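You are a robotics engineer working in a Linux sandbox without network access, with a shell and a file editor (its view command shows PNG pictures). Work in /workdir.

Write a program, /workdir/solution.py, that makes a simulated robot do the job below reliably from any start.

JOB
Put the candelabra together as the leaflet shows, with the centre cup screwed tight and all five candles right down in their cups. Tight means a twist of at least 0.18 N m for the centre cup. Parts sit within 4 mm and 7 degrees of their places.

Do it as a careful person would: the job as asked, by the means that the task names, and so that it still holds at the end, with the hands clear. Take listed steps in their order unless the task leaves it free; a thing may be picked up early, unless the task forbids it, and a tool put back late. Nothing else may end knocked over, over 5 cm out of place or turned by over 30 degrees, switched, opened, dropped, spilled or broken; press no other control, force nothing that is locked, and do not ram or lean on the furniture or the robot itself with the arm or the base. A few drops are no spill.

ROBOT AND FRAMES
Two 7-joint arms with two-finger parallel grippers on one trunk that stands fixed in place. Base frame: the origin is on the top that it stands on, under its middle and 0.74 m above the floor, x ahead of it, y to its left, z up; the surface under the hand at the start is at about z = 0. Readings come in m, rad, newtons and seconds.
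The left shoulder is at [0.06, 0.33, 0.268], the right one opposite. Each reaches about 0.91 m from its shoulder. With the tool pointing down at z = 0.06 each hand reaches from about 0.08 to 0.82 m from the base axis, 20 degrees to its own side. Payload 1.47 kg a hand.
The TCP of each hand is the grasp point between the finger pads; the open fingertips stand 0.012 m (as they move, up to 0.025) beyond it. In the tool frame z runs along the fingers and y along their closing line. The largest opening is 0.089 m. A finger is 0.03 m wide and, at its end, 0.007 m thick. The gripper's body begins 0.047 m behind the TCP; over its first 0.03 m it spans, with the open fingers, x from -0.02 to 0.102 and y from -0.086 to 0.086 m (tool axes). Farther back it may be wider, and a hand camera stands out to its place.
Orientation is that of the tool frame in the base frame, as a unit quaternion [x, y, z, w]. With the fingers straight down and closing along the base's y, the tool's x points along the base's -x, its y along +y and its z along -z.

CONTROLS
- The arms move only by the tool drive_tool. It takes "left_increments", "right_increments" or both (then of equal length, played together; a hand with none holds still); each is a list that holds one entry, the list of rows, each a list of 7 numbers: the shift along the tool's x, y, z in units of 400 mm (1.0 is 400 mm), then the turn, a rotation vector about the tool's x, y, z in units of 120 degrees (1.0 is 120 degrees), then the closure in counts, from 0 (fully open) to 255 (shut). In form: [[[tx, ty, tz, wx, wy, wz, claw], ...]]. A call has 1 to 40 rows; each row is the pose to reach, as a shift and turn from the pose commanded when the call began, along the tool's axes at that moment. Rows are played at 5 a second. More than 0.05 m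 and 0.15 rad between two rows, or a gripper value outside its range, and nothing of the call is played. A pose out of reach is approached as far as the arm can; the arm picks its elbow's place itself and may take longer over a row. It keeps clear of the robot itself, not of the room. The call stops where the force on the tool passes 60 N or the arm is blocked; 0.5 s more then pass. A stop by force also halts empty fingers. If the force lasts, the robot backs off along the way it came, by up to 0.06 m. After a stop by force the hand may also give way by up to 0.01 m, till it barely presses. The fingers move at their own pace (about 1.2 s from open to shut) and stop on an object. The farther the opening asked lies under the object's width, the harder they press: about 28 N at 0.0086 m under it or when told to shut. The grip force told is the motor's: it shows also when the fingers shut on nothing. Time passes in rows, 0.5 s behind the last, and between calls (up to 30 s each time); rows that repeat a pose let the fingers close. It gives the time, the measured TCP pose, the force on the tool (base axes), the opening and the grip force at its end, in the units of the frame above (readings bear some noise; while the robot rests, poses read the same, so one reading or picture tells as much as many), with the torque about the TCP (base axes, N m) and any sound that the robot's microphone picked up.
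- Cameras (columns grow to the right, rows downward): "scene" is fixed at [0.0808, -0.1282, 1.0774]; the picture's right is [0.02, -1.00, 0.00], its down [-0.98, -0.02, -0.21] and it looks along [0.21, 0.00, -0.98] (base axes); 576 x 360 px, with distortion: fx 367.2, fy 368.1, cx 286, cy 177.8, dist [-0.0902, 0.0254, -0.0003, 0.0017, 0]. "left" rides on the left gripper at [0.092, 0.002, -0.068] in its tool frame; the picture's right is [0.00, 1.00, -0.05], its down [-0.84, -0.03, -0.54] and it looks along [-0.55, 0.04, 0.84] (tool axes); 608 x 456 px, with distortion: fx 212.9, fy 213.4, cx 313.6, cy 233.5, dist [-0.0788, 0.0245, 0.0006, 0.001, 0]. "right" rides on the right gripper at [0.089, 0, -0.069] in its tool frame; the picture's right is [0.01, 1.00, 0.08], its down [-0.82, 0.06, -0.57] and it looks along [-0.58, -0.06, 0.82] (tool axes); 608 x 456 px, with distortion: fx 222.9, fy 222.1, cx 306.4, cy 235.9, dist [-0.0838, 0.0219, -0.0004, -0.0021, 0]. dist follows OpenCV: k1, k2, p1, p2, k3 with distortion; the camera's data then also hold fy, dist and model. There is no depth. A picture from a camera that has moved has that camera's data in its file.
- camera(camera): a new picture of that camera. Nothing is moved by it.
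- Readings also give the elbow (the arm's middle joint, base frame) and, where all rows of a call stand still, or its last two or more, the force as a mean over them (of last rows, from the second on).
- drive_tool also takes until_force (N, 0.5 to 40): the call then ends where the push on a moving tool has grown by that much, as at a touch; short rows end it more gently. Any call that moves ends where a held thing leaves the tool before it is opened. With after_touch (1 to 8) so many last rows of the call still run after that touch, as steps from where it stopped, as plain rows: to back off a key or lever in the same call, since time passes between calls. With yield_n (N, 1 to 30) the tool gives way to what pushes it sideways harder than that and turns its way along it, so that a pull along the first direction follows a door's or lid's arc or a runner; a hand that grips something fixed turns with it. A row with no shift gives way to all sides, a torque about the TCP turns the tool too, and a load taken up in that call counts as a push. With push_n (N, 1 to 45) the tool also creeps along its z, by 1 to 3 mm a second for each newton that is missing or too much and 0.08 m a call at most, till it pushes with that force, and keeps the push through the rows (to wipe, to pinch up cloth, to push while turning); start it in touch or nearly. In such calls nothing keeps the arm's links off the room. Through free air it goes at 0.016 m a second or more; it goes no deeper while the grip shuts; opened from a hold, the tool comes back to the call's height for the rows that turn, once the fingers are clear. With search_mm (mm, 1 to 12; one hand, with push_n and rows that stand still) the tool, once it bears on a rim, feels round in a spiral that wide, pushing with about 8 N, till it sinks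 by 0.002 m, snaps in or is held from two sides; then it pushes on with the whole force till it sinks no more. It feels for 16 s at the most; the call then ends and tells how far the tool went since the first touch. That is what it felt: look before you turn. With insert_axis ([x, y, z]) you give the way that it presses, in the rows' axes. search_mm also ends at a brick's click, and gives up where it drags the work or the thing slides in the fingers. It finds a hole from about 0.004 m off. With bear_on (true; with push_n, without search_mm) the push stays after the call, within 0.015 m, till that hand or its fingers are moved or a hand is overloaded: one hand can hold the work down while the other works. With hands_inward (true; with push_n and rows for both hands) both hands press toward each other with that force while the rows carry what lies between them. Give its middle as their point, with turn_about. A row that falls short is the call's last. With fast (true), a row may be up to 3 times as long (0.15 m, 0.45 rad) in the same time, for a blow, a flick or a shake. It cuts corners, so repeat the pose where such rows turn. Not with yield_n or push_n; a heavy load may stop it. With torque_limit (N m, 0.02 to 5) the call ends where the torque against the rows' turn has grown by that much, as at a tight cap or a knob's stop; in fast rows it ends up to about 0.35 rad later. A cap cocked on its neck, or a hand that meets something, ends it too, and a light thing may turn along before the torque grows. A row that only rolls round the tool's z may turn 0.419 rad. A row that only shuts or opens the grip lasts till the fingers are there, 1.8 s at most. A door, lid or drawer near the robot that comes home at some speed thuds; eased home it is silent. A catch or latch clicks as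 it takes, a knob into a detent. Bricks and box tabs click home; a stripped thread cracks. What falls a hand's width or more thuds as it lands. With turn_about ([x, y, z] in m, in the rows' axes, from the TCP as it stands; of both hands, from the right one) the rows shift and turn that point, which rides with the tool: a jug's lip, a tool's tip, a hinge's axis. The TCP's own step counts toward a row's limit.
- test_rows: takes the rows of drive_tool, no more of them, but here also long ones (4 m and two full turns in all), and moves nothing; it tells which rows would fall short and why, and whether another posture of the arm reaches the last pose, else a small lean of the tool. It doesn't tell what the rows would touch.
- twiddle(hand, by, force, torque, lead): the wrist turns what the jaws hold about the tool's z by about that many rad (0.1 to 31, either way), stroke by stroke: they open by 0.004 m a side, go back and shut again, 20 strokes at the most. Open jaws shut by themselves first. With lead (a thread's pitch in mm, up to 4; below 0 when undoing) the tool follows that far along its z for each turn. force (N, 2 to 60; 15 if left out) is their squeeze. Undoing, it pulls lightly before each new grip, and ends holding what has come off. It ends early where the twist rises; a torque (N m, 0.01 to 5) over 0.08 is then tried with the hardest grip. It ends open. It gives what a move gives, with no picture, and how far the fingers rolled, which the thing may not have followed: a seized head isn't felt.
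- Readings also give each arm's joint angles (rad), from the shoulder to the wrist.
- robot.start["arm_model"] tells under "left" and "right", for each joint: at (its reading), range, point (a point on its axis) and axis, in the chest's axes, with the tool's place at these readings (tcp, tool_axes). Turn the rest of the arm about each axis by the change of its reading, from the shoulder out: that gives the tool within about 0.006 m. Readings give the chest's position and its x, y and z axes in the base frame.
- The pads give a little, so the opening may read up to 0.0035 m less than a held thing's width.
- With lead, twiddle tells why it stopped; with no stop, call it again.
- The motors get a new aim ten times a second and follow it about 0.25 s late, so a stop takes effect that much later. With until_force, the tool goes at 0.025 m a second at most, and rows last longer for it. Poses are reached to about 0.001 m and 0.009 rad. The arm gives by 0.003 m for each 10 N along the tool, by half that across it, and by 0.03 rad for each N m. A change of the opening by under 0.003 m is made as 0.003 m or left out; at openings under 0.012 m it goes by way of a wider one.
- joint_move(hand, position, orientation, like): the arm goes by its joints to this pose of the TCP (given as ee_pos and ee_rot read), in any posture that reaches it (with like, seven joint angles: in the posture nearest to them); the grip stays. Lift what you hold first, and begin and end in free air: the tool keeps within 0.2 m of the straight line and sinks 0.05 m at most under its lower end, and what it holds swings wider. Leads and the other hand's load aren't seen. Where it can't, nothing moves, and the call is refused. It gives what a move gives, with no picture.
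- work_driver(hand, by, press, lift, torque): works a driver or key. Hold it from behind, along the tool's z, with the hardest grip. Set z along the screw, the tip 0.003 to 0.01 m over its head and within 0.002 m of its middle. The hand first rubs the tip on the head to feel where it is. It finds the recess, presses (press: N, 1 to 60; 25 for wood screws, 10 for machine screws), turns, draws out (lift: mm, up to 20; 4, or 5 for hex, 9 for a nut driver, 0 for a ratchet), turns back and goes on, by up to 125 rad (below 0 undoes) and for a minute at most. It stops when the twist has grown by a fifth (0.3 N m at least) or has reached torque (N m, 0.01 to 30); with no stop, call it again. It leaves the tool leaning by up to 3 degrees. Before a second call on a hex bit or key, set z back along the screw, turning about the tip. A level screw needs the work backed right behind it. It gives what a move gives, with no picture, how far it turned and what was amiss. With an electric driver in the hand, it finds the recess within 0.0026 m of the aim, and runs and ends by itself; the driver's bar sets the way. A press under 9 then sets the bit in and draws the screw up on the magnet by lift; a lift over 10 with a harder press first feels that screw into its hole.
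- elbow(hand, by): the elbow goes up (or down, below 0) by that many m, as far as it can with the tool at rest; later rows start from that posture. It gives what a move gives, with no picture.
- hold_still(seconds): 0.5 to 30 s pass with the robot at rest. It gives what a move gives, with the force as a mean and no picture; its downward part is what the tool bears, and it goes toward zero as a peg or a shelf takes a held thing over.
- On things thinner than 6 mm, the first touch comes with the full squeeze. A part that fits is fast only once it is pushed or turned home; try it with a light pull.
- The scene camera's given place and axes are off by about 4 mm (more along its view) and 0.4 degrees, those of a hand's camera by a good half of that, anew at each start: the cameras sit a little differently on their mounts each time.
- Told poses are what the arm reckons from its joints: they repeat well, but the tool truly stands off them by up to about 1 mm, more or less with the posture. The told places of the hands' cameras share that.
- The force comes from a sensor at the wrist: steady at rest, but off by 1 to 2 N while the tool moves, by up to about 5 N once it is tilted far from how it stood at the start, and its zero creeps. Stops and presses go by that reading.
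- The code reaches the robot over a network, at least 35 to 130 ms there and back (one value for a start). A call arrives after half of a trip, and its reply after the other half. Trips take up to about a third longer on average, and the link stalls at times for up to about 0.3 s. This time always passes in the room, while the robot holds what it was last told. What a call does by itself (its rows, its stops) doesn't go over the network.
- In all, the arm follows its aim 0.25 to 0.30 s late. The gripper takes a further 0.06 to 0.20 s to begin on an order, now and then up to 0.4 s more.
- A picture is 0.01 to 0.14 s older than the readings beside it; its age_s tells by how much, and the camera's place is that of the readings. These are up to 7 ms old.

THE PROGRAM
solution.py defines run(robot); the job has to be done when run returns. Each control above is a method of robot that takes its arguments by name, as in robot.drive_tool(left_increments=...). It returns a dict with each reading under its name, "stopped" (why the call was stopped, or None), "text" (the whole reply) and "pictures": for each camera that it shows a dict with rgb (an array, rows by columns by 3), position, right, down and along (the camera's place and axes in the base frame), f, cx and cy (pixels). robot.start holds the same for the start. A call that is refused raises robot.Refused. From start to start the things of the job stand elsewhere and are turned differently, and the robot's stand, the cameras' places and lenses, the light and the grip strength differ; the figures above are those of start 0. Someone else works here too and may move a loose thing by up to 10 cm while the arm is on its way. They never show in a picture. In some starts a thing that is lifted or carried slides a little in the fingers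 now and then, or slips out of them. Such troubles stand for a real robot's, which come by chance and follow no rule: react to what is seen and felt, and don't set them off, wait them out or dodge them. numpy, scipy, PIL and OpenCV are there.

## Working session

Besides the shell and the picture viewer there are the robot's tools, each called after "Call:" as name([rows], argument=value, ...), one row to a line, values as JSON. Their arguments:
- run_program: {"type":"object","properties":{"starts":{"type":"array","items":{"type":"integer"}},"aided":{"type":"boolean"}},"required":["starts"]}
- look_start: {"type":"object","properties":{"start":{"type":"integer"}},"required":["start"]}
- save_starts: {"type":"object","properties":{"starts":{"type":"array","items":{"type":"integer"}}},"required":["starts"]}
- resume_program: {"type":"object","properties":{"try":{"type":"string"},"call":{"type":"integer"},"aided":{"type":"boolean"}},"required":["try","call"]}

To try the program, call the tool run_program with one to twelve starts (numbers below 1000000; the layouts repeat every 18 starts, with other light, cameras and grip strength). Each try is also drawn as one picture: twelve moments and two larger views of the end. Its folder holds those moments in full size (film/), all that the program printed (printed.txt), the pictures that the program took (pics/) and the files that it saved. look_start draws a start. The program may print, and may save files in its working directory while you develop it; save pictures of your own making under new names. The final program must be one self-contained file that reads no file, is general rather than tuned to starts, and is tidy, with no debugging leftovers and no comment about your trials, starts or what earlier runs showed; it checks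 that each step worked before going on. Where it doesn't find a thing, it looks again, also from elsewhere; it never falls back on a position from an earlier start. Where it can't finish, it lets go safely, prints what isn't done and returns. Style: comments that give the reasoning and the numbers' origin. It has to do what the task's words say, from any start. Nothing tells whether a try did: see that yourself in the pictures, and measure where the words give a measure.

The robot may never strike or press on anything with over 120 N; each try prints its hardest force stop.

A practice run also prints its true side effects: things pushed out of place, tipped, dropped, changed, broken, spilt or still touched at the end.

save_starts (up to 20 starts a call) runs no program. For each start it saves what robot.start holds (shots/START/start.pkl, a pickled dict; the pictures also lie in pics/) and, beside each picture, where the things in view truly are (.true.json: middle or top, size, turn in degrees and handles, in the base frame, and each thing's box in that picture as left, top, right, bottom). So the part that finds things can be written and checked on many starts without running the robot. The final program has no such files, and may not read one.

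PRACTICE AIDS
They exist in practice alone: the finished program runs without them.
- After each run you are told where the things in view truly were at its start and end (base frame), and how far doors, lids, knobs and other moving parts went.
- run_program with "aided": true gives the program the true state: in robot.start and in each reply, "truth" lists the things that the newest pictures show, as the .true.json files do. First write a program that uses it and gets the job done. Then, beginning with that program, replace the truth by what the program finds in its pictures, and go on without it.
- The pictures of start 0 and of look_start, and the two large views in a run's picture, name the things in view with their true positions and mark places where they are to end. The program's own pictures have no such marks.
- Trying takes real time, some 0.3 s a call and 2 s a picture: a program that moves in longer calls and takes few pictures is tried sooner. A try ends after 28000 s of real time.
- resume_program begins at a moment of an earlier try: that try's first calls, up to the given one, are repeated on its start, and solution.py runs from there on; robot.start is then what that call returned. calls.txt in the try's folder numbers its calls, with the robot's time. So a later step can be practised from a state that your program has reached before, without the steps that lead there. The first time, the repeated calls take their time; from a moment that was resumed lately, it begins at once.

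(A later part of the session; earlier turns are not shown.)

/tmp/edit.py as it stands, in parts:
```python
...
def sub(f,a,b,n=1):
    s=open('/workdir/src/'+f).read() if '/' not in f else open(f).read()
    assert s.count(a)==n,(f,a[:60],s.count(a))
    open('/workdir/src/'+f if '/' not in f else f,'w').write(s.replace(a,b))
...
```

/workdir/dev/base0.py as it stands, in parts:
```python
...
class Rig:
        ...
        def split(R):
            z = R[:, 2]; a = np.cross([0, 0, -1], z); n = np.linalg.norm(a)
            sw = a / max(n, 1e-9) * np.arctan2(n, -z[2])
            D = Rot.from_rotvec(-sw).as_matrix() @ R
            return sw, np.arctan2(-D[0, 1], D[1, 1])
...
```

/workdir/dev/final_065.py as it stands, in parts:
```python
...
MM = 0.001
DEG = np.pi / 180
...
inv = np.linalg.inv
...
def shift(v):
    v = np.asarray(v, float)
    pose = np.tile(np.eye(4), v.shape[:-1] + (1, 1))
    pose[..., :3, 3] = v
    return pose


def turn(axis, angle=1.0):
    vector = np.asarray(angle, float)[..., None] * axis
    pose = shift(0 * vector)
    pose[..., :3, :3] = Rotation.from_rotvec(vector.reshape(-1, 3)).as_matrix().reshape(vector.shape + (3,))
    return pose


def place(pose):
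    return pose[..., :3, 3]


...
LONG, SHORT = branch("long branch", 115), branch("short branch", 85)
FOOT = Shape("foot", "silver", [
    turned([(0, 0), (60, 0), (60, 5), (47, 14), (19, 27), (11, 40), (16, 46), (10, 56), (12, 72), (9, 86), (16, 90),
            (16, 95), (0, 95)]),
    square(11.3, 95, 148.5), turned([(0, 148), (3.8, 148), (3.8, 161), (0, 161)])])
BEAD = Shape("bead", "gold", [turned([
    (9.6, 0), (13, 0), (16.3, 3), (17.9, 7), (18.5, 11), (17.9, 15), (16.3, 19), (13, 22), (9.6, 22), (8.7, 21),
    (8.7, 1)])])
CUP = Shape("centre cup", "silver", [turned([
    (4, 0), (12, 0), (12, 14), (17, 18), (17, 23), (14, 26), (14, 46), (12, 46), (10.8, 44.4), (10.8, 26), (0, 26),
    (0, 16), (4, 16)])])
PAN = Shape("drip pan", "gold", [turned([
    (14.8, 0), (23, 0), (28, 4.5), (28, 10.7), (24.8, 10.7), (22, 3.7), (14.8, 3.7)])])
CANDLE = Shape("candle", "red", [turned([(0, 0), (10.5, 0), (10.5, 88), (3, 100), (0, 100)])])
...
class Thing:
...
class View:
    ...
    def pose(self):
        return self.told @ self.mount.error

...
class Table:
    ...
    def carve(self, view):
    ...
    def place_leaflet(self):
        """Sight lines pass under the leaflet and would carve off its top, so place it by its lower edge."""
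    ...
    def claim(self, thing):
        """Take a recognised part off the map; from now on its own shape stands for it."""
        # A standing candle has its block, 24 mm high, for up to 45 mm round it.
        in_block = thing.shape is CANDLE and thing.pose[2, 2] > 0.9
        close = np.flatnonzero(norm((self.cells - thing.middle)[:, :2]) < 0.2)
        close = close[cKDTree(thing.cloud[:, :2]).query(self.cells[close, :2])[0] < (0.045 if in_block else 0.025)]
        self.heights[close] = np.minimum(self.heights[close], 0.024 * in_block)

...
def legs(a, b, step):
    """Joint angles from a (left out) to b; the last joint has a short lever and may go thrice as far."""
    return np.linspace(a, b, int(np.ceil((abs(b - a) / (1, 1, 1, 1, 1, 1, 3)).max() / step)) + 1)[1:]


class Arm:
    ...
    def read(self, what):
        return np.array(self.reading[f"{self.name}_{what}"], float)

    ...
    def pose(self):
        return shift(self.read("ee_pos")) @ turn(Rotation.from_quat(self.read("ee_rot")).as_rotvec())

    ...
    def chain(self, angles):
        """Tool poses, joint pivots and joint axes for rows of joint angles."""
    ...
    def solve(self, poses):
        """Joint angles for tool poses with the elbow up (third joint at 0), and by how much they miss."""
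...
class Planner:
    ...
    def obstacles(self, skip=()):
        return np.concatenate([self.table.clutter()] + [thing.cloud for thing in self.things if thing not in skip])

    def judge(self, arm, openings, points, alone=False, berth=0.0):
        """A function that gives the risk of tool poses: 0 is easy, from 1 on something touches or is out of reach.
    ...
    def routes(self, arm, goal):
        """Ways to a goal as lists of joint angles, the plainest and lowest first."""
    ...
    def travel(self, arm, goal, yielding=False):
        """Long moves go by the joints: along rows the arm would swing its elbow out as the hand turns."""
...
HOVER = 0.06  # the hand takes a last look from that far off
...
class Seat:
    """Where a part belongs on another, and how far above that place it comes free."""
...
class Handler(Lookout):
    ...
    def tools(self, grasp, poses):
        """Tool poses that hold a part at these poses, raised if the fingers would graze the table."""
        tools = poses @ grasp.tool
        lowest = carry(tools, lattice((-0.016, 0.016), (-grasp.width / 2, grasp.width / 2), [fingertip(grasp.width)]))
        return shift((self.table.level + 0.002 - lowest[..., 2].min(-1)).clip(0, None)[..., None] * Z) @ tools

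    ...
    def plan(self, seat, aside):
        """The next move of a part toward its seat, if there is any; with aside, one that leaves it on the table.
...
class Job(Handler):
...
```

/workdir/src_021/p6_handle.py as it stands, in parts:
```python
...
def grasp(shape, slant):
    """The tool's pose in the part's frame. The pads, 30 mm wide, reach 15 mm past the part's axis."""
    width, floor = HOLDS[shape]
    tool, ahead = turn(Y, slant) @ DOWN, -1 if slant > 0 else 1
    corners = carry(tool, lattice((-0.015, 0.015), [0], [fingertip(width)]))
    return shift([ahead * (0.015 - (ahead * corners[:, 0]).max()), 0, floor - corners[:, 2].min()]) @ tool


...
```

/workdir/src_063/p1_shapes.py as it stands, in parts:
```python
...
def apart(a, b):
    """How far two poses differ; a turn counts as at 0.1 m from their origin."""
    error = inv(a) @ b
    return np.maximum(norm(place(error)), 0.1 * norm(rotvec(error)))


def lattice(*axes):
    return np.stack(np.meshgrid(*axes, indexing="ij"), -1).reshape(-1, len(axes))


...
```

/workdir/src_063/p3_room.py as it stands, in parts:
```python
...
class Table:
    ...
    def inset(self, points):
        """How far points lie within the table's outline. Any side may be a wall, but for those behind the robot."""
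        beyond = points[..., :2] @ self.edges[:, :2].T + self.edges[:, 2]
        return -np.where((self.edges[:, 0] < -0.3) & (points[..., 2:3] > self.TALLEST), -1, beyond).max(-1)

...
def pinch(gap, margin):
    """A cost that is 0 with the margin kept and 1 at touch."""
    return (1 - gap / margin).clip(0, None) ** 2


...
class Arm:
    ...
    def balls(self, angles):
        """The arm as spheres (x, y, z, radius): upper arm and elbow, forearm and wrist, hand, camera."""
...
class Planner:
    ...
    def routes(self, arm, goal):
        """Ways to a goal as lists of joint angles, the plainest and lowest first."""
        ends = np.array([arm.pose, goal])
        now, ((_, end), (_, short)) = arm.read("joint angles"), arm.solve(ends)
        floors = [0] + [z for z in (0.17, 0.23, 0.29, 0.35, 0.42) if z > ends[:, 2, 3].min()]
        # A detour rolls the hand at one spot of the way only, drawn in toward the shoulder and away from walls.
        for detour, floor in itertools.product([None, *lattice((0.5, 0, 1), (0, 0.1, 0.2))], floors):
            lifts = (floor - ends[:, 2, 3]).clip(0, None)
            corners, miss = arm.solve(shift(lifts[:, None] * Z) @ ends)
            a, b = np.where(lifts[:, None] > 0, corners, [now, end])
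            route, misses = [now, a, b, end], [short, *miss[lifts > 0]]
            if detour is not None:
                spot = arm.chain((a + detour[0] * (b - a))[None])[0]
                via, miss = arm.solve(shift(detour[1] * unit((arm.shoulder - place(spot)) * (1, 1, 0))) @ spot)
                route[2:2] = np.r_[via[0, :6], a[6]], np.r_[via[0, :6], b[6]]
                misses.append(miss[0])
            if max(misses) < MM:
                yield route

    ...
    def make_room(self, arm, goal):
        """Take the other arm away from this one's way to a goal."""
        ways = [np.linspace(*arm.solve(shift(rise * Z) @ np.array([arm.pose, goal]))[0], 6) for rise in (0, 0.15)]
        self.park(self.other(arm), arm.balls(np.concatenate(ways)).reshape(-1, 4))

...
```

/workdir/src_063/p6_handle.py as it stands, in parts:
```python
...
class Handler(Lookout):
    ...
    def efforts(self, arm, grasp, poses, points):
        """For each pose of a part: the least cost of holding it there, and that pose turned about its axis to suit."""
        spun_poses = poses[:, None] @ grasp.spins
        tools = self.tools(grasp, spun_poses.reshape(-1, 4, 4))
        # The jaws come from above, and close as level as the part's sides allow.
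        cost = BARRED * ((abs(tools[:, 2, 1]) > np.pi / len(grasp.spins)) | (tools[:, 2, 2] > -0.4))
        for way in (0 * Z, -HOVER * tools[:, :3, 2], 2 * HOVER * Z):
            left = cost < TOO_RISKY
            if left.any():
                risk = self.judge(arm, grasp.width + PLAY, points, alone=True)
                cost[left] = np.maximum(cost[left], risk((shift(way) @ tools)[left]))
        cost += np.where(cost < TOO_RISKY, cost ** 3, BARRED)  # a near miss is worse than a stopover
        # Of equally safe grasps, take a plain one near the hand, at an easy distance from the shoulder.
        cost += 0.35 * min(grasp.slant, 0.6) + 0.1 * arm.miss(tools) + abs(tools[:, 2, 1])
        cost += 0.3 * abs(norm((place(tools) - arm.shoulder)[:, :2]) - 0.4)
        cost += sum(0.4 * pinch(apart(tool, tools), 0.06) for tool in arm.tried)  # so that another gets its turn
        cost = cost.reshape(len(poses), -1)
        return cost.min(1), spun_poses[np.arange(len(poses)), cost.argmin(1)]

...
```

```bash
cd /workdir && ls runs/065_start3032/pics/*.png | sed 's/.*\///; s/.png//' | sort -n | sed -n 40,90p | tr '\n' ' '; cat > solution.py <<'E'
import pickle
def run(robot):
    pickle.dump(robot.start, open('state.pkl','wb'))
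    for k,v in robot.start.items():
        if k.startswith(('left','right')): print(k,v)
E
sed -n 40,240p src/p3_room.py
```

```text
143_right 154_left 166_left 169_left 174_left 180_left 187_left 198_left 207_left 209_left 214_left 223_right 230_right 232_right 238_right 242_right 250_right 252_right 263_right 295_right 301_left 311_left 313_left 319_left 325_right 332_right 334_right 340_right 345_right 347_right 350_right 352_right 359_right 364_right 370_right 378_right 385_right 391_right 394_right 397_right 399_right 405_right 410_right 417_right 424_right 431_right 438_right 440_right 443_right 445_right 449_right             past, strip = abs(y) - self.LEAFLET[1] / 2, (0 <= x) & (x < 0.06)
            hidden, before, ends = (mask / mask.sum() for mask in (
                strip & (past < 0), (-0.04 < x) & (x < 0) & (past < 0), strip & (0 <= past) & (past < 0.04)))
            scores.append(cv2.filter2D(taken, -1, (3 * hidden - 2 * before - ends).reshape(len(steps), -1)).ravel())
        best, cell = divmod(np.argmax(scores), len(self.cells))
        up, along = lattice(np.linspace(0.3, 1, 24), np.linspace(-0.55, 0.55, 46)).T  # its upper part, a little wider
        self.leaflet = carry(shift(self.cells[cell]) @ turns[best], np.c_[up, along, up] * self.LEAFLET)

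    def inset(self, points):
        """How far points lie within the table's outline. Any side may be a wall, but for those behind the robot."""
        beyond = points[..., :2] @ self.edges[:, :2].T + self.edges[:, 2]
        return -np.where((self.edges[:, 0] < -0.3) & (points[..., 2:3] > self.TALLEST), -1, beyond).max(-1)

    def height_at(self, point):
        return self.heights[norm((self.cells - point)[:, :2]).argmin()]

    def claim(self, thing):
        """Take a recognised part off the map; from now on its own shape stands for it."""
        # A standing candle has its block, 24 mm high, for up to 45 mm round it.
        in_block = thing.shape is CANDLE and thing.pose[2, 2] > 0.9
        close = np.flatnonzero(norm((self.cells - thing.middle)[:, :2]) < 0.2)
        close = close[cKDTree(thing.cloud[:, :2]).query(self.cells[close, :2])[0] < (0.045 if in_block else 0.025)]
        self.heights[close] = np.minimum(self.heights[close], 0.024 * in_block)

    def clutter(self):
        """Surface points of all that the map holds."""
        heights = self.heights * (self.inset(self.cells) > 0)
        lowest = ndimage.minimum_filter(heights.reshape(len(self.xs), -1), 3).ravel()
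        layers = [self.cells[(lowest < z) & (z < heights)] + z * Z for z in np.arange(0.01, self.TALLEST, 0.02)]
        tops = (self.cells + heights[:, None] * Z)[heights > 0]
        return np.concatenate([*layers, tops, self.leaflet]) + self.level * Z


# ---------------------------------------------------------------------------
# The arms
# ---------------------------------------------------------------------------

HANDS = ("left", "right")
DOWN = turn(Y, np.pi)
ROW_SHIFT, ROW_TURN = 0.02, 0.1  # an easy pace, at 5 rows a second


class Trouble(Exception):
    """A step did not work out."""


class NoWay(Trouble):
    """A move was not made, so nothing has been disturbed."""


class Hopeless(Exception):
    """Trying again is of no use."""


def pinch(gap, margin):
    """A cost that is 0 with the margin kept and 1 at touch."""
    return (1 - gap / margin).clip(0, None) ** 2


TOO_RISKY = 1.25  # a little over 1, since the hand and the map are modelled on the large side


def box_gap(points, boxes):
    """Each point's distance from the nearest box; below zero inside."""
    beyond = np.maximum(boxes[:, None, 0] - points, points - boxes[:, None, 1])
    return (norm(beyond.clip(0, None)) + beyond.max(-1).clip(None, 0)).min(0)


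def straight(start, goal, step):
    """Poses a row apart, from start (left out) to goal."""
    move = inv(start) @ goal
    rows = int(max(norm(place(move)) / step, norm(rotvec(move)) / ROW_TURN)) + 1
    shares = np.arange(1, rows + 1) / rows
    return start @ shift(shares[:, None] * place(move)) @ turn(rotvec(move), shares)


def legs(a, b, step):
    """Joint angles from a (left out) to b; the last joint has a short lever and may go thrice as far."""
    return np.linspace(a, b, int(np.ceil((abs(b - a) / (1, 1, 1, 1, 1, 1, 3)).max() / step)) + 1)[1:]


class Arm:
    def __init__(self, robot, name):
        self.robot, self.name, self.reading = robot, name, robot.start
        model, chest = robot.start["arm_model"][name], shift(robot.start["chest position"])
        chest[:3, :3] = np.transpose(robot.start["chest axes"])
        self.rest, self.range = np.array(model["at"]), np.array(model["range"])
        self.pivots, self.axes = carry(chest, np.array(model["point"])), unit(np.array(model["axis"]) @ chest[:3, :3].T)
        self.rest_tool = shift(model["tcp"])
        self.rest_tool[:3, :3] = np.transpose(model["tool_axes"])
        self.rest_tool = chest @ self.rest_tool
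        self.shoulder = self.pivots[0]
        self.mount = Mount()
        self.aim, self.claw = self.pose, 0
        # The thing in the hand, the grasp chosen, its true pose in the tool frame, and the opening on taking it.
        self.held, self.grasp, self.grip, self.width = None, None, None, 0.0
        self.tried = []  # tool poses that it has gone for in the present step
        self.first_view = self.look()
        self.eye = carry(inv(self.pose), self.first_view.eye)

    def read(self, what):
        return np.array(self.reading[f"{self.name}_{what}"], float)

    @property
    def pose(self):
        return shift(self.read("ee_pos")) @ turn(Rotation.from_quat(self.read("ee_rot")).as_rotvec())

    @property
    def opening(self):
        return float(self.read("opening"))

    def look(self):
        picture = self.robot.camera(camera=self.name)["pictures"][self.name]
        return View(picture, self.mount, self.pose, self.opening)

    def chain(self, angles):
        """Tool poses, joint pivots and joint axes for rows of joint angles."""
        pose, pivots, axes = shift(0 * angles[:, :3]), [], []
        for pivot, axis, angle in zip(self.pivots, self.axes, (angles - self.rest).T):
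            pivots.append(pose[:, :3, :3] @ pivot + place(pose))
            axes.append(pose[:, :3, :3] @ axis)
            pose = pose @ about(pivot, turn(axis, angle))
        return pose @ self.rest_tool, np.stack(pivots, 1), np.stack(axes, 1)

    def solve(self, poses):
        """Joint angles for tool poses with the elbow up (third joint at 0), and by how much they miss."""
        bearing = heading(place(poses) - 0.25 * poses[:, :3, 2] - self.shoulder)
        side = np.sign(self.axes[0, 2])  # the arms mirror each other
        angles = np.tile([0, 0, 0, 1.2, 0, 1.2, 0.0], (len(poses), 1))
        angles[:, 0] = side * bearing
        angles[:, 6] = side * (bearing - heading(poses[:, :3, 1]) - np.pi / 2)
        for _ in range(14):
            tool, pivots, axes = self.chain(angles)
            error = np.hstack([place(poses) - place(tool), 0.3 * rotvec(poses @ inv(tool))])
            jacobian = np.dstack([np.cross(axes, place(tool)[:, None] - pivots), 0.3 * axes])
            jacobian[:, 2] = 0
            damped = jacobian.swapaxes(1, 2) @ jacobian + 1e-4 * np.eye(6)
            step = (jacobian @ np.linalg.solve(damped, error[..., None]))[..., 0]
            angles += step / np.maximum(1, abs(step).max(1, keepdims=True) / 0.4)
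        return wrap(angles), norm(error)

    def balls(self, angles):
        """The arm as spheres (x, y, z, radius): upper arm and elbow, forearm and wrist, hand, camera."""
        tool, pivots, _ = self.chain(angles)
        shoulder, elbow, wrist, flange = pivots[:, 0], pivots[:, 3], pivots[:, 5], pivots[:, 6]
        eye = tool[:, :3, :3] @ self.eye + place(tool)
        spheres = [(a + share * (b - a), radius) for a, b, sizes in (
            (shoulder, elbow, {0: 0.11, 0.35: 0.08, 0.7: 0.09, 1: 0.11}),
            (elbow, wrist, {0.25: 0.08, 0.5: 0.06, 0.75: 0.06, 1: 0.07}),
            (flange, place(tool), {-0.6: 0.06, 0: 0.06, 0.5: 0.08, 0.9: 0.05})) for share, radius in sizes.items()]
        return np.stack([np.c_[centre, np.full(len(angles), radius)] for centre, radius in spheres + [(eye, 0.035)]], 1)

    def note(self, reading, aim=None):
        """Take in a reply, and check that the load is still in the hand."""
        self.reading = reading
        # Rows count from the commanded pose, which the motors follow in steps of 1 mm and 0.5 degrees.
        # Keeping track of it avoids adding up these roundings.
        self.aim = self.pose if aim is None or self.miss(aim) > 4 * MM else aim
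        if self.held:
            self.held.pose = self.pose @ self.grip
            if self.opening < self.width - 3 * MM:
                lost, self.held = self.held, None
                raise Trouble(f"the {lost.shape.name} slipped out of the {self.name} hand")
        return reading["stopped"]

    def order(self, control, aim=None, **arguments):
        """Have the robot move this arm. Tells why it stopped early, or None."""
        try:
            return self.note(control(**arguments), aim)
        except self.robot.Refused as refusal:
            raise NoWay(f"the {self.name} arm refused a move: {refusal}") from refusal

    def miss(self, goal):
        return apart(self.pose, goal)

    def rows(self, poses):
        moves = inv(self.aim) @ poses
        rows = np.c_[place(moves) / 0.4, rotvec(moves) / (120 * DEG), np.full(len(moves), self.claw)]
        return {f"{self.name}_increments": [rows.tolist()]}

    def reaches(self, poses):
        """Ask the robot, which knows its own shape better than the spheres tell it."""
        return "fall short" not in self.robot.test_rows(**self.rows(poses))["text"]

    def drive(self, poses, **options):
        return self.order(self.robot.drive_tool, poses[-1], **self.rows(poses), **options)

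    def move(self, *goals):
        rows = [[*straight(start, goal, ROW_SHIFT), goal] for start, goal in zip((self.aim, *goals), goals)]
        if self.drive(np.concatenate(rows)) or self.miss(goals[-1]) > 0.01:
            raise Trouble(f"the {self.name} hand was held up")

    def feel(self, goal, force, step=4 * MM):
        """Move toward a pose till the push has grown by so many newtons. Tells whether it did."""
        start, way = self.aim, place(goal) - place(self.aim)
        if not self.drive(straight(start, goal, max(step, norm(way) / 39)), until_force=force):
            return False
        self.aim = shift(unit(way) * (unit(way) @ (place(self.pose) - place(goal)))) @ goal
        return True

    def press(self, force, seconds, wring=0.0, **options):
```

Call:
resume_program(try="065_start3032", call=341)

```text
start 3032: the program ran to its end; ended at 838 s after 0 calls; force stops 0; side effects: none; picture: runs/066_start3032/film.png
truly, at the start (base frame, m): long branch middle [0.477, 0.19, 0.016], turned -95.0 degrees; short branch middle [0.571, -0.275, 0.016], turned 130.0 degrees; drip pan middle [0.188, -0.052, 0.001], turned 19.0 degrees; drip pan middle [0.358, -0.038, 0.001], turned -116.0 degrees; drip pan middle [0.607, -0.137, 0.001], turned -104.0 degrees; drip pan middle [0.358, 0.117, 0.001], turned -112.0 degrees; red candle middle [0.253, -0.29, 0.049], turned 27.0 degrees; red candle middle [0.226, -0.344, 0.049], turned 67.0 degrees; red candle middle [0.199, -0.398, 0.049], turned -75.0 degrees; red candle middle [0.293, -0.344, 0.049], turned -72.0 degrees; red candle middle [0.266, -0.398, 0.049], turned -26.0 degrees; centre cup middle [0.433, -0.279, 0.012], turned 59.0 degrees; leaflet middle [0.666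, 0.158, 0.128], turned -84.0 degrees; candelabra foot middle [0.387, -0.156, 0.076], turned -135.0 degrees; candle holder block middle [0.253, -0.357, 0.007], turned -117.0 degrees
truly, at the end (base frame, m): long branch middle [0.386, -0.155, 0.111], turned 46.0 degrees; spacer bead middle [0.385, -0.155, 0.117], turned 171.0 degrees; short branch middle [0.386, -0.155, 0.149], turned 133.0 degrees; drip pan middle [0.188, -0.052, 0.001], turned 19.0 degrees; drip pan middle [0.306, -0.239, 0.114], turned 65.0 degrees; drip pan middle [0.466, -0.072, 0.114], turned 54.0 degrees; drip pan middle [0.358, 0.117, 0.001], turned -112.0 degrees; red candle middle [0.253, -0.29, 0.049], turned 27.0 degrees; red candle middle [0.226, -0.344, 0.049], turned 67.0 degrees; red candle middle [0.199, -0.398, 0.049], turned -75.0 degrees; red candle middle [0.293, -0.344, 0.049], turned -72.0 degrees; red candle middle [0.266, -0.398, 0.049], turned -26.0 degrees; centre cup middle [0.386, -0.155, 0.167], turned -62.0 degrees; candelabra foot middle [0.386, -0.155, 0.076], turned -136.0 degrees; candle holder block middle [0.253, -0.357, 0.007], turned -117.0 degrees
left_ee_pos [0.276, 0.4082, 0.3398]
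left_ee_rot [0.812, -0.584, -0.001, -0.001]
left_ft_force [0.3, -0.1, -0.1]
left_mean force [0.38, -0.1, -0.15]
left_moment [0.01, 0.05, 0.02]
left_opening 0.0768
left_finger_force 0.0
left_joint angles [-0.34, -0.855, -0.003, 2.4, -0.003, 1.597, -1.59]
left_elbow [-0.1161, 0.268, 0.5001]
right_ee_pos [0.1953, -0.0442, 0.1032]
right_ee_rot [-0.255, 0.951, -0.046, -0.167]
right_ft_force [-0.7, -0.7, -1.1]
right_mean force [-0.58, -0.71, -1.12]
right_moment [0.06, -0.06, -0.01]
right_opening 0.0888
right_finger_force 0.2
right_joint angles [1.014, -0.072, 0.01, 2.487, 0.19, 1.044, -2.763]
right_elbow [0.0759, -0.303, 0.564]
left joints allow a turn about the tool's z of [3.316, -4.887]
```

Call:
save_starts(starts=[3032,3031])

```text
shots/3032: start.pkl, pics/000_scene.true.json, pics/000_right.true.json, pics/000_left.true.json
shots/3031: start.pkl, pics/000_scene.true.json, pics/000_right.true.json, pics/000_left.true.json
```

```bash
cd /workdir && cp dev/final_065.py solution.py && cat > dev/t_stuck.py <<'E'
import sys,json,pickle,cv2,time,glob
exec(''.join(open(f).read() for f in sorted(glob.glob('/workdir/src/p[1-7]*.py'))))
np.set_printoptions(suppress=True,precision=2,linewidth=200)
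S=pickle.load(open('shots/3032/start.pkl','rb')); N=pickle.load(open('runs/066_start3032/state.pkl','rb'))
class R:
    start=S
    class Refused(Exception): pass
    def camera(self,camera): return S
j=Job(R()); A={a.name:a for a in j.arms}
C={n:inv(a.pose)@a.first_view.told for n,a in A.items()}
def load(f):
    n=f.split('_')[-1][:-4]; p=json.load(open(f[:-4]+'.json')); p['rgb']=cv2.imread(f)[...,::-1]
    v=View(p,A[n].mount); v.tool=v.told@inv(C[n]); return v
P=sorted([f for f in glob.glob('runs/065_start3032/pics/*.png') if '/000_' not in f],key=lambda f:int(f.split('/')[-1].split('_')[0]))
for f in P[2:18]: j.table.carve(load(f))
j.table.place_leaflet(); j.table.level=-0.0045
for f in P[18:31]+P[61:71]: j.table.carve(load(f))
L=j.table.level
foot=Thing(FOOT,shift([.386,-.155,L])@turn(Z,46*DEG)); B=[foot]
for s,z,a in ((LONG,.095,0),(BEAD,.111,0),(SHORT,.133,np.pi/2),(CUP,.149,0)): B.append(Thing(s,foot.pose@shift(z*Z)@turn(Z,a)))
for x in (-.115,.115): B.append(Thing(PAN,B[1].pose@shift([x,0,.0178])))
pan=Thing(PAN,shift([.188,-.052,L]))
j.foot,j.built=foot,B; j.things=B+[pan,Thing(PAN,shift([.358,.117,L]))]+[Thing(CANDLE,shift([x,y,L+.004])) for x,y in ((.253,-.29),(.226,-.344),(.199,-.398),(.293,-.344),(.266,-.398))]
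for t in j.things: j.table.claim(t)
for a in j.arms: a.reading=dict(N); a.aim=a.pose
def swing(self,goal,angles):
    print('   swing',self.name,place(goal),angles)
    self.reading=dict(self.reading); self.reading.update({self.name+'_ee_pos':place(goal),self.name+'_ee_rot':Rotation.from_matrix(goal[:3,:3]).as_quat(),self.name+'_joint angles':angles}); self.aim=goal
Arm.swing=swing
def show(arm,goal,n=8):
    risk=j.judge(arm,arm.opening,j.obstacles(),berth=5*MM); out=[]
    for route in j.routes(arm,goal):
        angles=np.concatenate([route[:1]]+[legs(a,b,0.04) for a,b in zip(route,route[1:])]); risks=risk(arm.chain(angles)[0],angles)
        rises=risks-np.maximum(np.minimum.accumulate(risks),np.minimum.accumulate(risks[::-1])[::-1]); k=rises.argmax()
        out.append((rises.max(),place(arm.chain(angles)[0][k]),angles[k]))
    print(len(out),'routes')
    for o in sorted(out,key=lambda o:o[0])[:n]: print('  ',round(o[0],2),*o[1:])
if __name__=='__main__':
    for x in (-.085,.085):
        for a in j.arms: a.reading=dict(N); a.aim=a.pose
        seat=Seat(pan,B[3],shift([x,0,.0178]),.024); m=j.plan(seat,False)
        goal=j.tools(m.grasp,m.start)@shift(-HOVER*Z); print(x,m.arm.name,m.kind,m.cost,m.grasp.slant/DEG,place(goal),m.arm.solve(goal[None]))
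        try: j.travel(m.arm,goal)
        except NoWay as e: print(e); show(m.arm,goal)
E
time python3 dev/t_stuck.py
```

```text
-0.085 left fit 0.6574587679230361 12.0 [ 0.2  -0.06  0.08] (array([[ 1.16,  0.15,  0.  ,  2.29,  0.19,  0.85, -2.52]]), array([0.]))
   swing right [ 0.2  -0.04  0.23] [ 1.01 -0.26  0.    2.28  0.16  1.43 -2.7 ]
   swing right [ 0.36 -0.21  0.28] [ 0.33 -0.4   0.    2.25  0.08  1.45 -0.55]
   swing right [ 0.36 -0.44  0.34] [-0.35 -0.54  0.    2.22 -0.    1.46  1.6 ]
no free way for the left hand
60 routes
   1.41 [0.37 0.25 0.27] [ 0.21 -0.48  0.    2.36  0.07  1.32 -2.52]
   1.42 [0.37 0.25 0.27] [ 0.21 -0.48 -0.    2.36  0.07  1.32 -1.59]
   1.43 [0.37 0.25 0.27] [ 0.21 -0.48 -0.    2.36  0.07  1.32 -1.93]
   1.55 [0.35 0.23 0.44] [ 0.29 -0.45  0.    1.85  0.06  1.8  -2.38]
   1.55 [0.35 0.23 0.44] [ 0.29 -0.45  0.    1.85  0.06  1.8  -1.59]
   1.55 [0.35 0.23 0.44] [ 0.29 -0.45  0.    1.85  0.06  1.8  -1.93]
   1.55 [0.35 0.22 0.44] [ 0.31 -0.44  0.    1.84  0.06  1.8  -1.59]
   1.92 [0.36 0.21 0.29] [ 0.32 -0.47  0.    2.31  0.07  1.38 -2.47]
0.085 left fit 0.28208140455191677 0.0 [ 0.19 -0.05  0.08] (array([[1.25, 0.04, 0.  , 2.48, 0.  , 0.63, 1.25]]), array([0.]))
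   swing right [ 0.2  -0.04  0.17] [ 1.02 -0.2   0.    2.4   0.17  1.25 -2.73]
   swing right [ 0.32 -0.22  0.26] [ 0.33 -0.52  0.    2.4   0.08  1.43 -1.36]
   swing right [ 0.28 -0.41  0.34] [-0.35 -0.85  0.    2.4  -0.    1.6  -0.  ]
no free way for the left hand
60 routes
   1.93 [0.38 0.22 0.25] [ 0.33 -0.48 -0.    2.43 -0.    1.18 -1.59]
   1.94 [0.38 0.22 0.25] [ 0.33 -0.48 -0.    2.43 -0.    1.18 -0.38]
   1.94 [0.38 0.22 0.25] [ 0.33 -0.48 -0.    2.43 -0.    1.18 -1.59]
   2.52 [0.28 0.41 0.34] [-0.35 -0.85  0.    2.4  -0.    1.6   1.25]
   2.77 [0.34 0.18 0.43] [ 0.49 -0.47  0.    1.9  -0.    1.71  1.25]
   2.81 [0.34 0.18 0.43] [ 0.49 -0.47  0.    1.9  -0.    1.71 -0.1 ]
   2.81 [0.34 0.18 0.43] [ 0.49 -0.47  0.    1.9  -0.    1.71 -1.59]
   2.81 [0.34 0.18 0.43] [ 0.49 -0.47  0.    1.9  -0.    1.71  1.25]
real	0m24.668s
user	0m27.637s
sys	0m0.293s
```

```bash
cd /workdir && cat > /tmp/e.py <<'E'
exec(open('/workdir/dev/edit.py').read())
sub('p3_room.py','''        # A detour rolls the hand at one spot of the way only, drawn in toward the shoulder and away from walls.
        for detour, floor in itertools.product([None, *lattice((0.5, 0, 1), (0, 0.1, 0.2))], floors):
''','''        # A detour rolls the hand at one spot of the way only. There the arm is drawn in, away from a wall ahead,
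        # or stretched out, which takes its elbow away from a wall behind.
        detours = [None, *lattice((0.5, 0, 1), (0, 0.1, 0.2)), *lattice((0.5, 0.25, 0.75), (-0.1, -0.2))]
        for detour, floor in itertools.product(detours, floors):
''')
sub('p6_handle.py','''        cost += sum(0.4 * pinch(apart(tool, tools), 0.06) for tool in arm.tried)  # so that another gets its turn
''','''        # What has been tried costs extra, so that another grasp gets its turn, and in the end the other hand.
        cost += sum(0.4 * pinch(apart(tool, tools), 0.06) for tool in arm.tried) + 0.03 * len(arm.tried[6:])
''')
E
python3 /tmp/e.py; cat > dev/t_stuck2.py <<'E'
exec(open('dev/t_stuck.py').read().split("if __name__")[0])
arm=A['left']; q=np.array([[0.33,-0.48,0,2.43,0,1.18,-1.59]]); b=arm.balls(q)[0,2:9]
print('gap of links to outline',j.table.inset(b)-b[:,3]); e=j.table.edges; print(e[(e[:,1]>0.5)])
for x in (-.085,.085):
    for a in j.arms: a.reading=dict(N); a.aim=a.pose
    seat=Seat(pan,B[3],shift([x,0,.0178]),.024); m=j.plan(seat,False)
    goal=j.tools(m.grasp,m.start)@shift(-HOVER*Z); j.make_room(m.arm,goal); show(m.arm,goal,3); t=time.time()
    try: j.travel(m.arm,goal); print(time.time()-t)
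    except NoWay as e: print(e)
for k in range(14):
    m=j.plan(seat,False); print(k,m.arm.name,m.kind,round(m.cost,2),end='; '); m.arm.tried.append(j.tools(m.grasp,m.start))
    if m.arm.name=='right': break
E
(time python3 dev/t_stuck2.py) 2>&1 & python3 dev/pics.py runs/065_start3031 $(sed -n 546,830p runs/065_start3031/calls.txt | awk '{if($4=="drive_tool"){d=($2-t>5.2)?1:0; n=0} else if($4=="joint_move"){n++} else if($4=="camera"){ if(d&&n>0)print $1; d=0}; t=$2}' | head -6); wait
```

```text
gap of links to outline [-0.   -0.04  0.04  0.1   0.14  0.17  0.21]
[[-0.48  0.88 -0.37]
 [-0.74  0.68 -0.29]
 [-0.    1.   -0.51]
 [-0.09  1.   -0.46]
 [-0.2   0.98 -0.43]
 [-0.12  0.99 -0.45]
 [-0.16  0.99 -0.44]]
   swing right [ 0.2  -0.04  0.23] [ 1.01 -0.26  0.    2.28  0.16  1.43 -2.7 ]
   swing right [ 0.36 -0.21  0.28] [ 0.33 -0.4   0.    2.25  0.08  1.45 -0.55]
   swing right [ 0.36 -0.44  0.34] [-0.35 -0.54  0.    2.22 -0.    1.46  1.6 ]
95 routes
   0.13 [0.42 0.37 0.45] [-0.14 -0.3   0.    1.69  0.02  1.77 -1.59]
   0.16 [0.43 0.37 0.38] [-0.12 -0.34  0.    1.93  0.02  1.57 -1.59]
   0.16 [0.43 0.37 0.35] [-0.12 -0.35 -0.    2.02  0.02  1.49 -1.59]
   swing left [0.28 0.41 0.42] [-0.34 -0.76  0.    2.11 -0.    1.79 -1.59]
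   swing left [0.53 0.3  0.43] [ 0.04  0.09  0.    1.34  0.03  1.76 -1.59]
   swing left [0.53 0.3  0.43] [ 0.04  0.09  0.    1.34  0.03  1.76 -2.38]
   swing left [0.42 0.07 0.43] [ 0.58  0.02  0.    1.42  0.09  1.79 -2.38]
   swing left [ 0.2  -0.06  0.42] [ 1.13 -0.04  0.    1.51  0.14  1.82 -2.38]
   swing left [ 0.2  -0.06  0.08] [ 1.16  0.15  0.    2.29  0.19  0.85 -2.52]
4.948784828186035
   swing right [ 0.2  -0.04  0.17] [ 1.02 -0.2   0.    2.4   0.17  1.25 -2.73]
   swing right [ 0.32 -0.22  0.26] [ 0.33 -0.52  0.    2.4   0.08  1.43 -1.36]
   swing right [ 0.28 -0.41  0.34] [-0.35 -0.85  0.    2.4  -0.    1.6  -0.  ]
96 routes
   0.3 [ 0.19 -0.07  0.11] [1.25 0.01 0.   2.39 0.   0.74 1.25]
   0.3 [0.4  0.34 0.46] [-0.03 -0.37  0.    1.74 -0.    1.77 -1.59]
   0.4 [ 0.19 -0.05  0.23] [ 1.25 -0.22  0.    2.27  0.    1.09  1.25]
   swing left [0.28 0.41 0.42] [-0.34 -0.76  0.    2.11 -0.    1.79 -1.59]
   swing left [0.53 0.31 0.43] [ 0.05  0.04  0.    1.42 -0.    1.69 -1.59]
   swing left [0.53 0.31 0.43] [ 0.05  0.04  0.    1.42 -0.    1.69  1.25]
   swing left [0.41 0.07 0.43] [ 0.65 -0.09  0.    1.56 -0.    1.66  1.25]
   swing left [ 0.19 -0.05  0.42] [ 1.25 -0.21  0.    1.71  0.    1.64  1.25]
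   swing left [ 0.2  -0.09  0.24] [ 1.25 -0.09  0.    2.09  0.    1.13  1.25]
   swing left [ 0.19 -0.05  0.08] [1.25 0.04 0.   2.48 0.   0.63 1.25]
5.597116231918335
0 left fit 0.19; 1 left fit 0.2; 2 left fit 0.2; 3 left fit 0.2; 4 left fit 0.21; 5 left fit 0.22; 6 left fit 0.22; 7 left fit 0.31; 8 left fit 0.41; 9 left fit 0.48; 10 left fit 0.54; 11 left fit 0.61; 12 left fit 0.67; 13 left fit 0.73; 
real	1m14.107s
user	1m38.176s
sys	0m0.175s
```

View /workdir/view/pics.png

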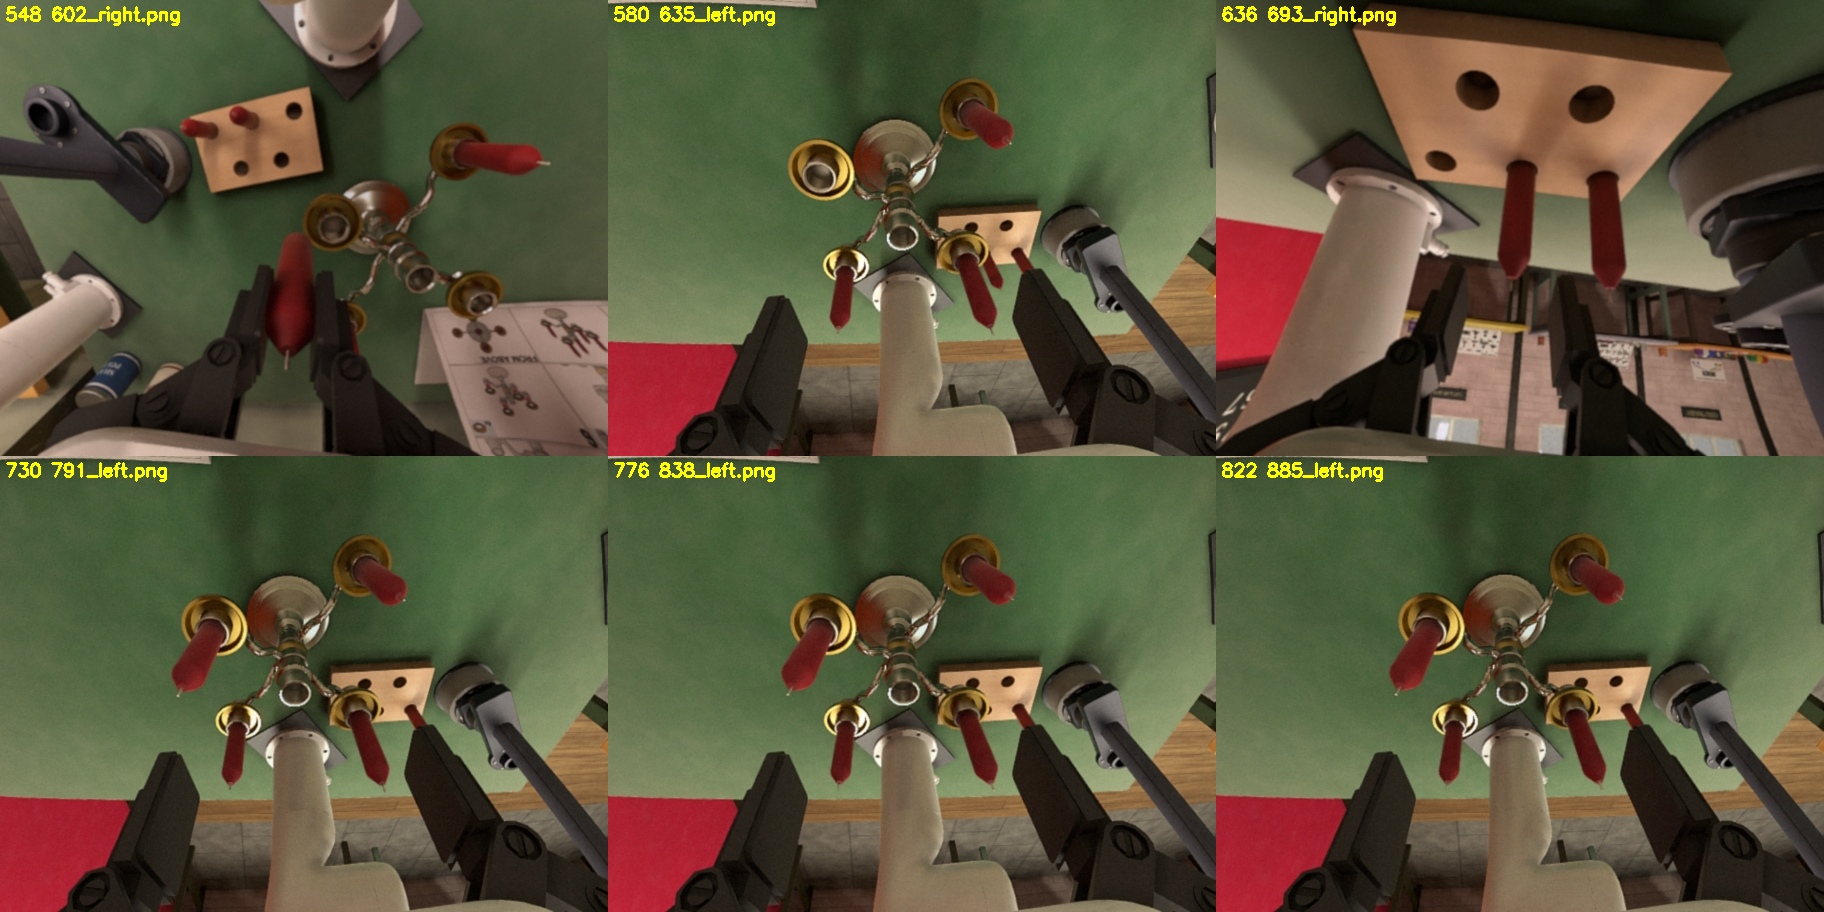

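```bash
cd /workdir && cp src_063/p6_handle.py src/p6_handle.py && cat src/p[1-7]*.py > solution.py && cp solution.py dev/final_067.py && awk 'length>120' solution.py | wc -l && python3 -c "import solution; print('ok')" && diff dev/final_065.py solution.py
```

```text
0
ok
802,803c802,805
<         # A detour rolls the hand at one spot of the way only, drawn in toward the shoulder and away from walls.
<         for detour, floor in itertools.product([None, *lattice((0.5, 0, 1), (0, 0.1, 0.2))], floors):
---
>         # A detour rolls the hand at one spot of the way only. There the arm is drawn in, away from a wall ahead,
>         # or stretched out, which takes its elbow away from a wall behind.
>         detours = [None, *lattice((0.5, 0, 1), (0, 0.1, 0.2)), *lattice((0.5, 0.25, 0.75), (-0.1, -0.2))]
>         for detour, floor in itertools.product(detours, floors):
```

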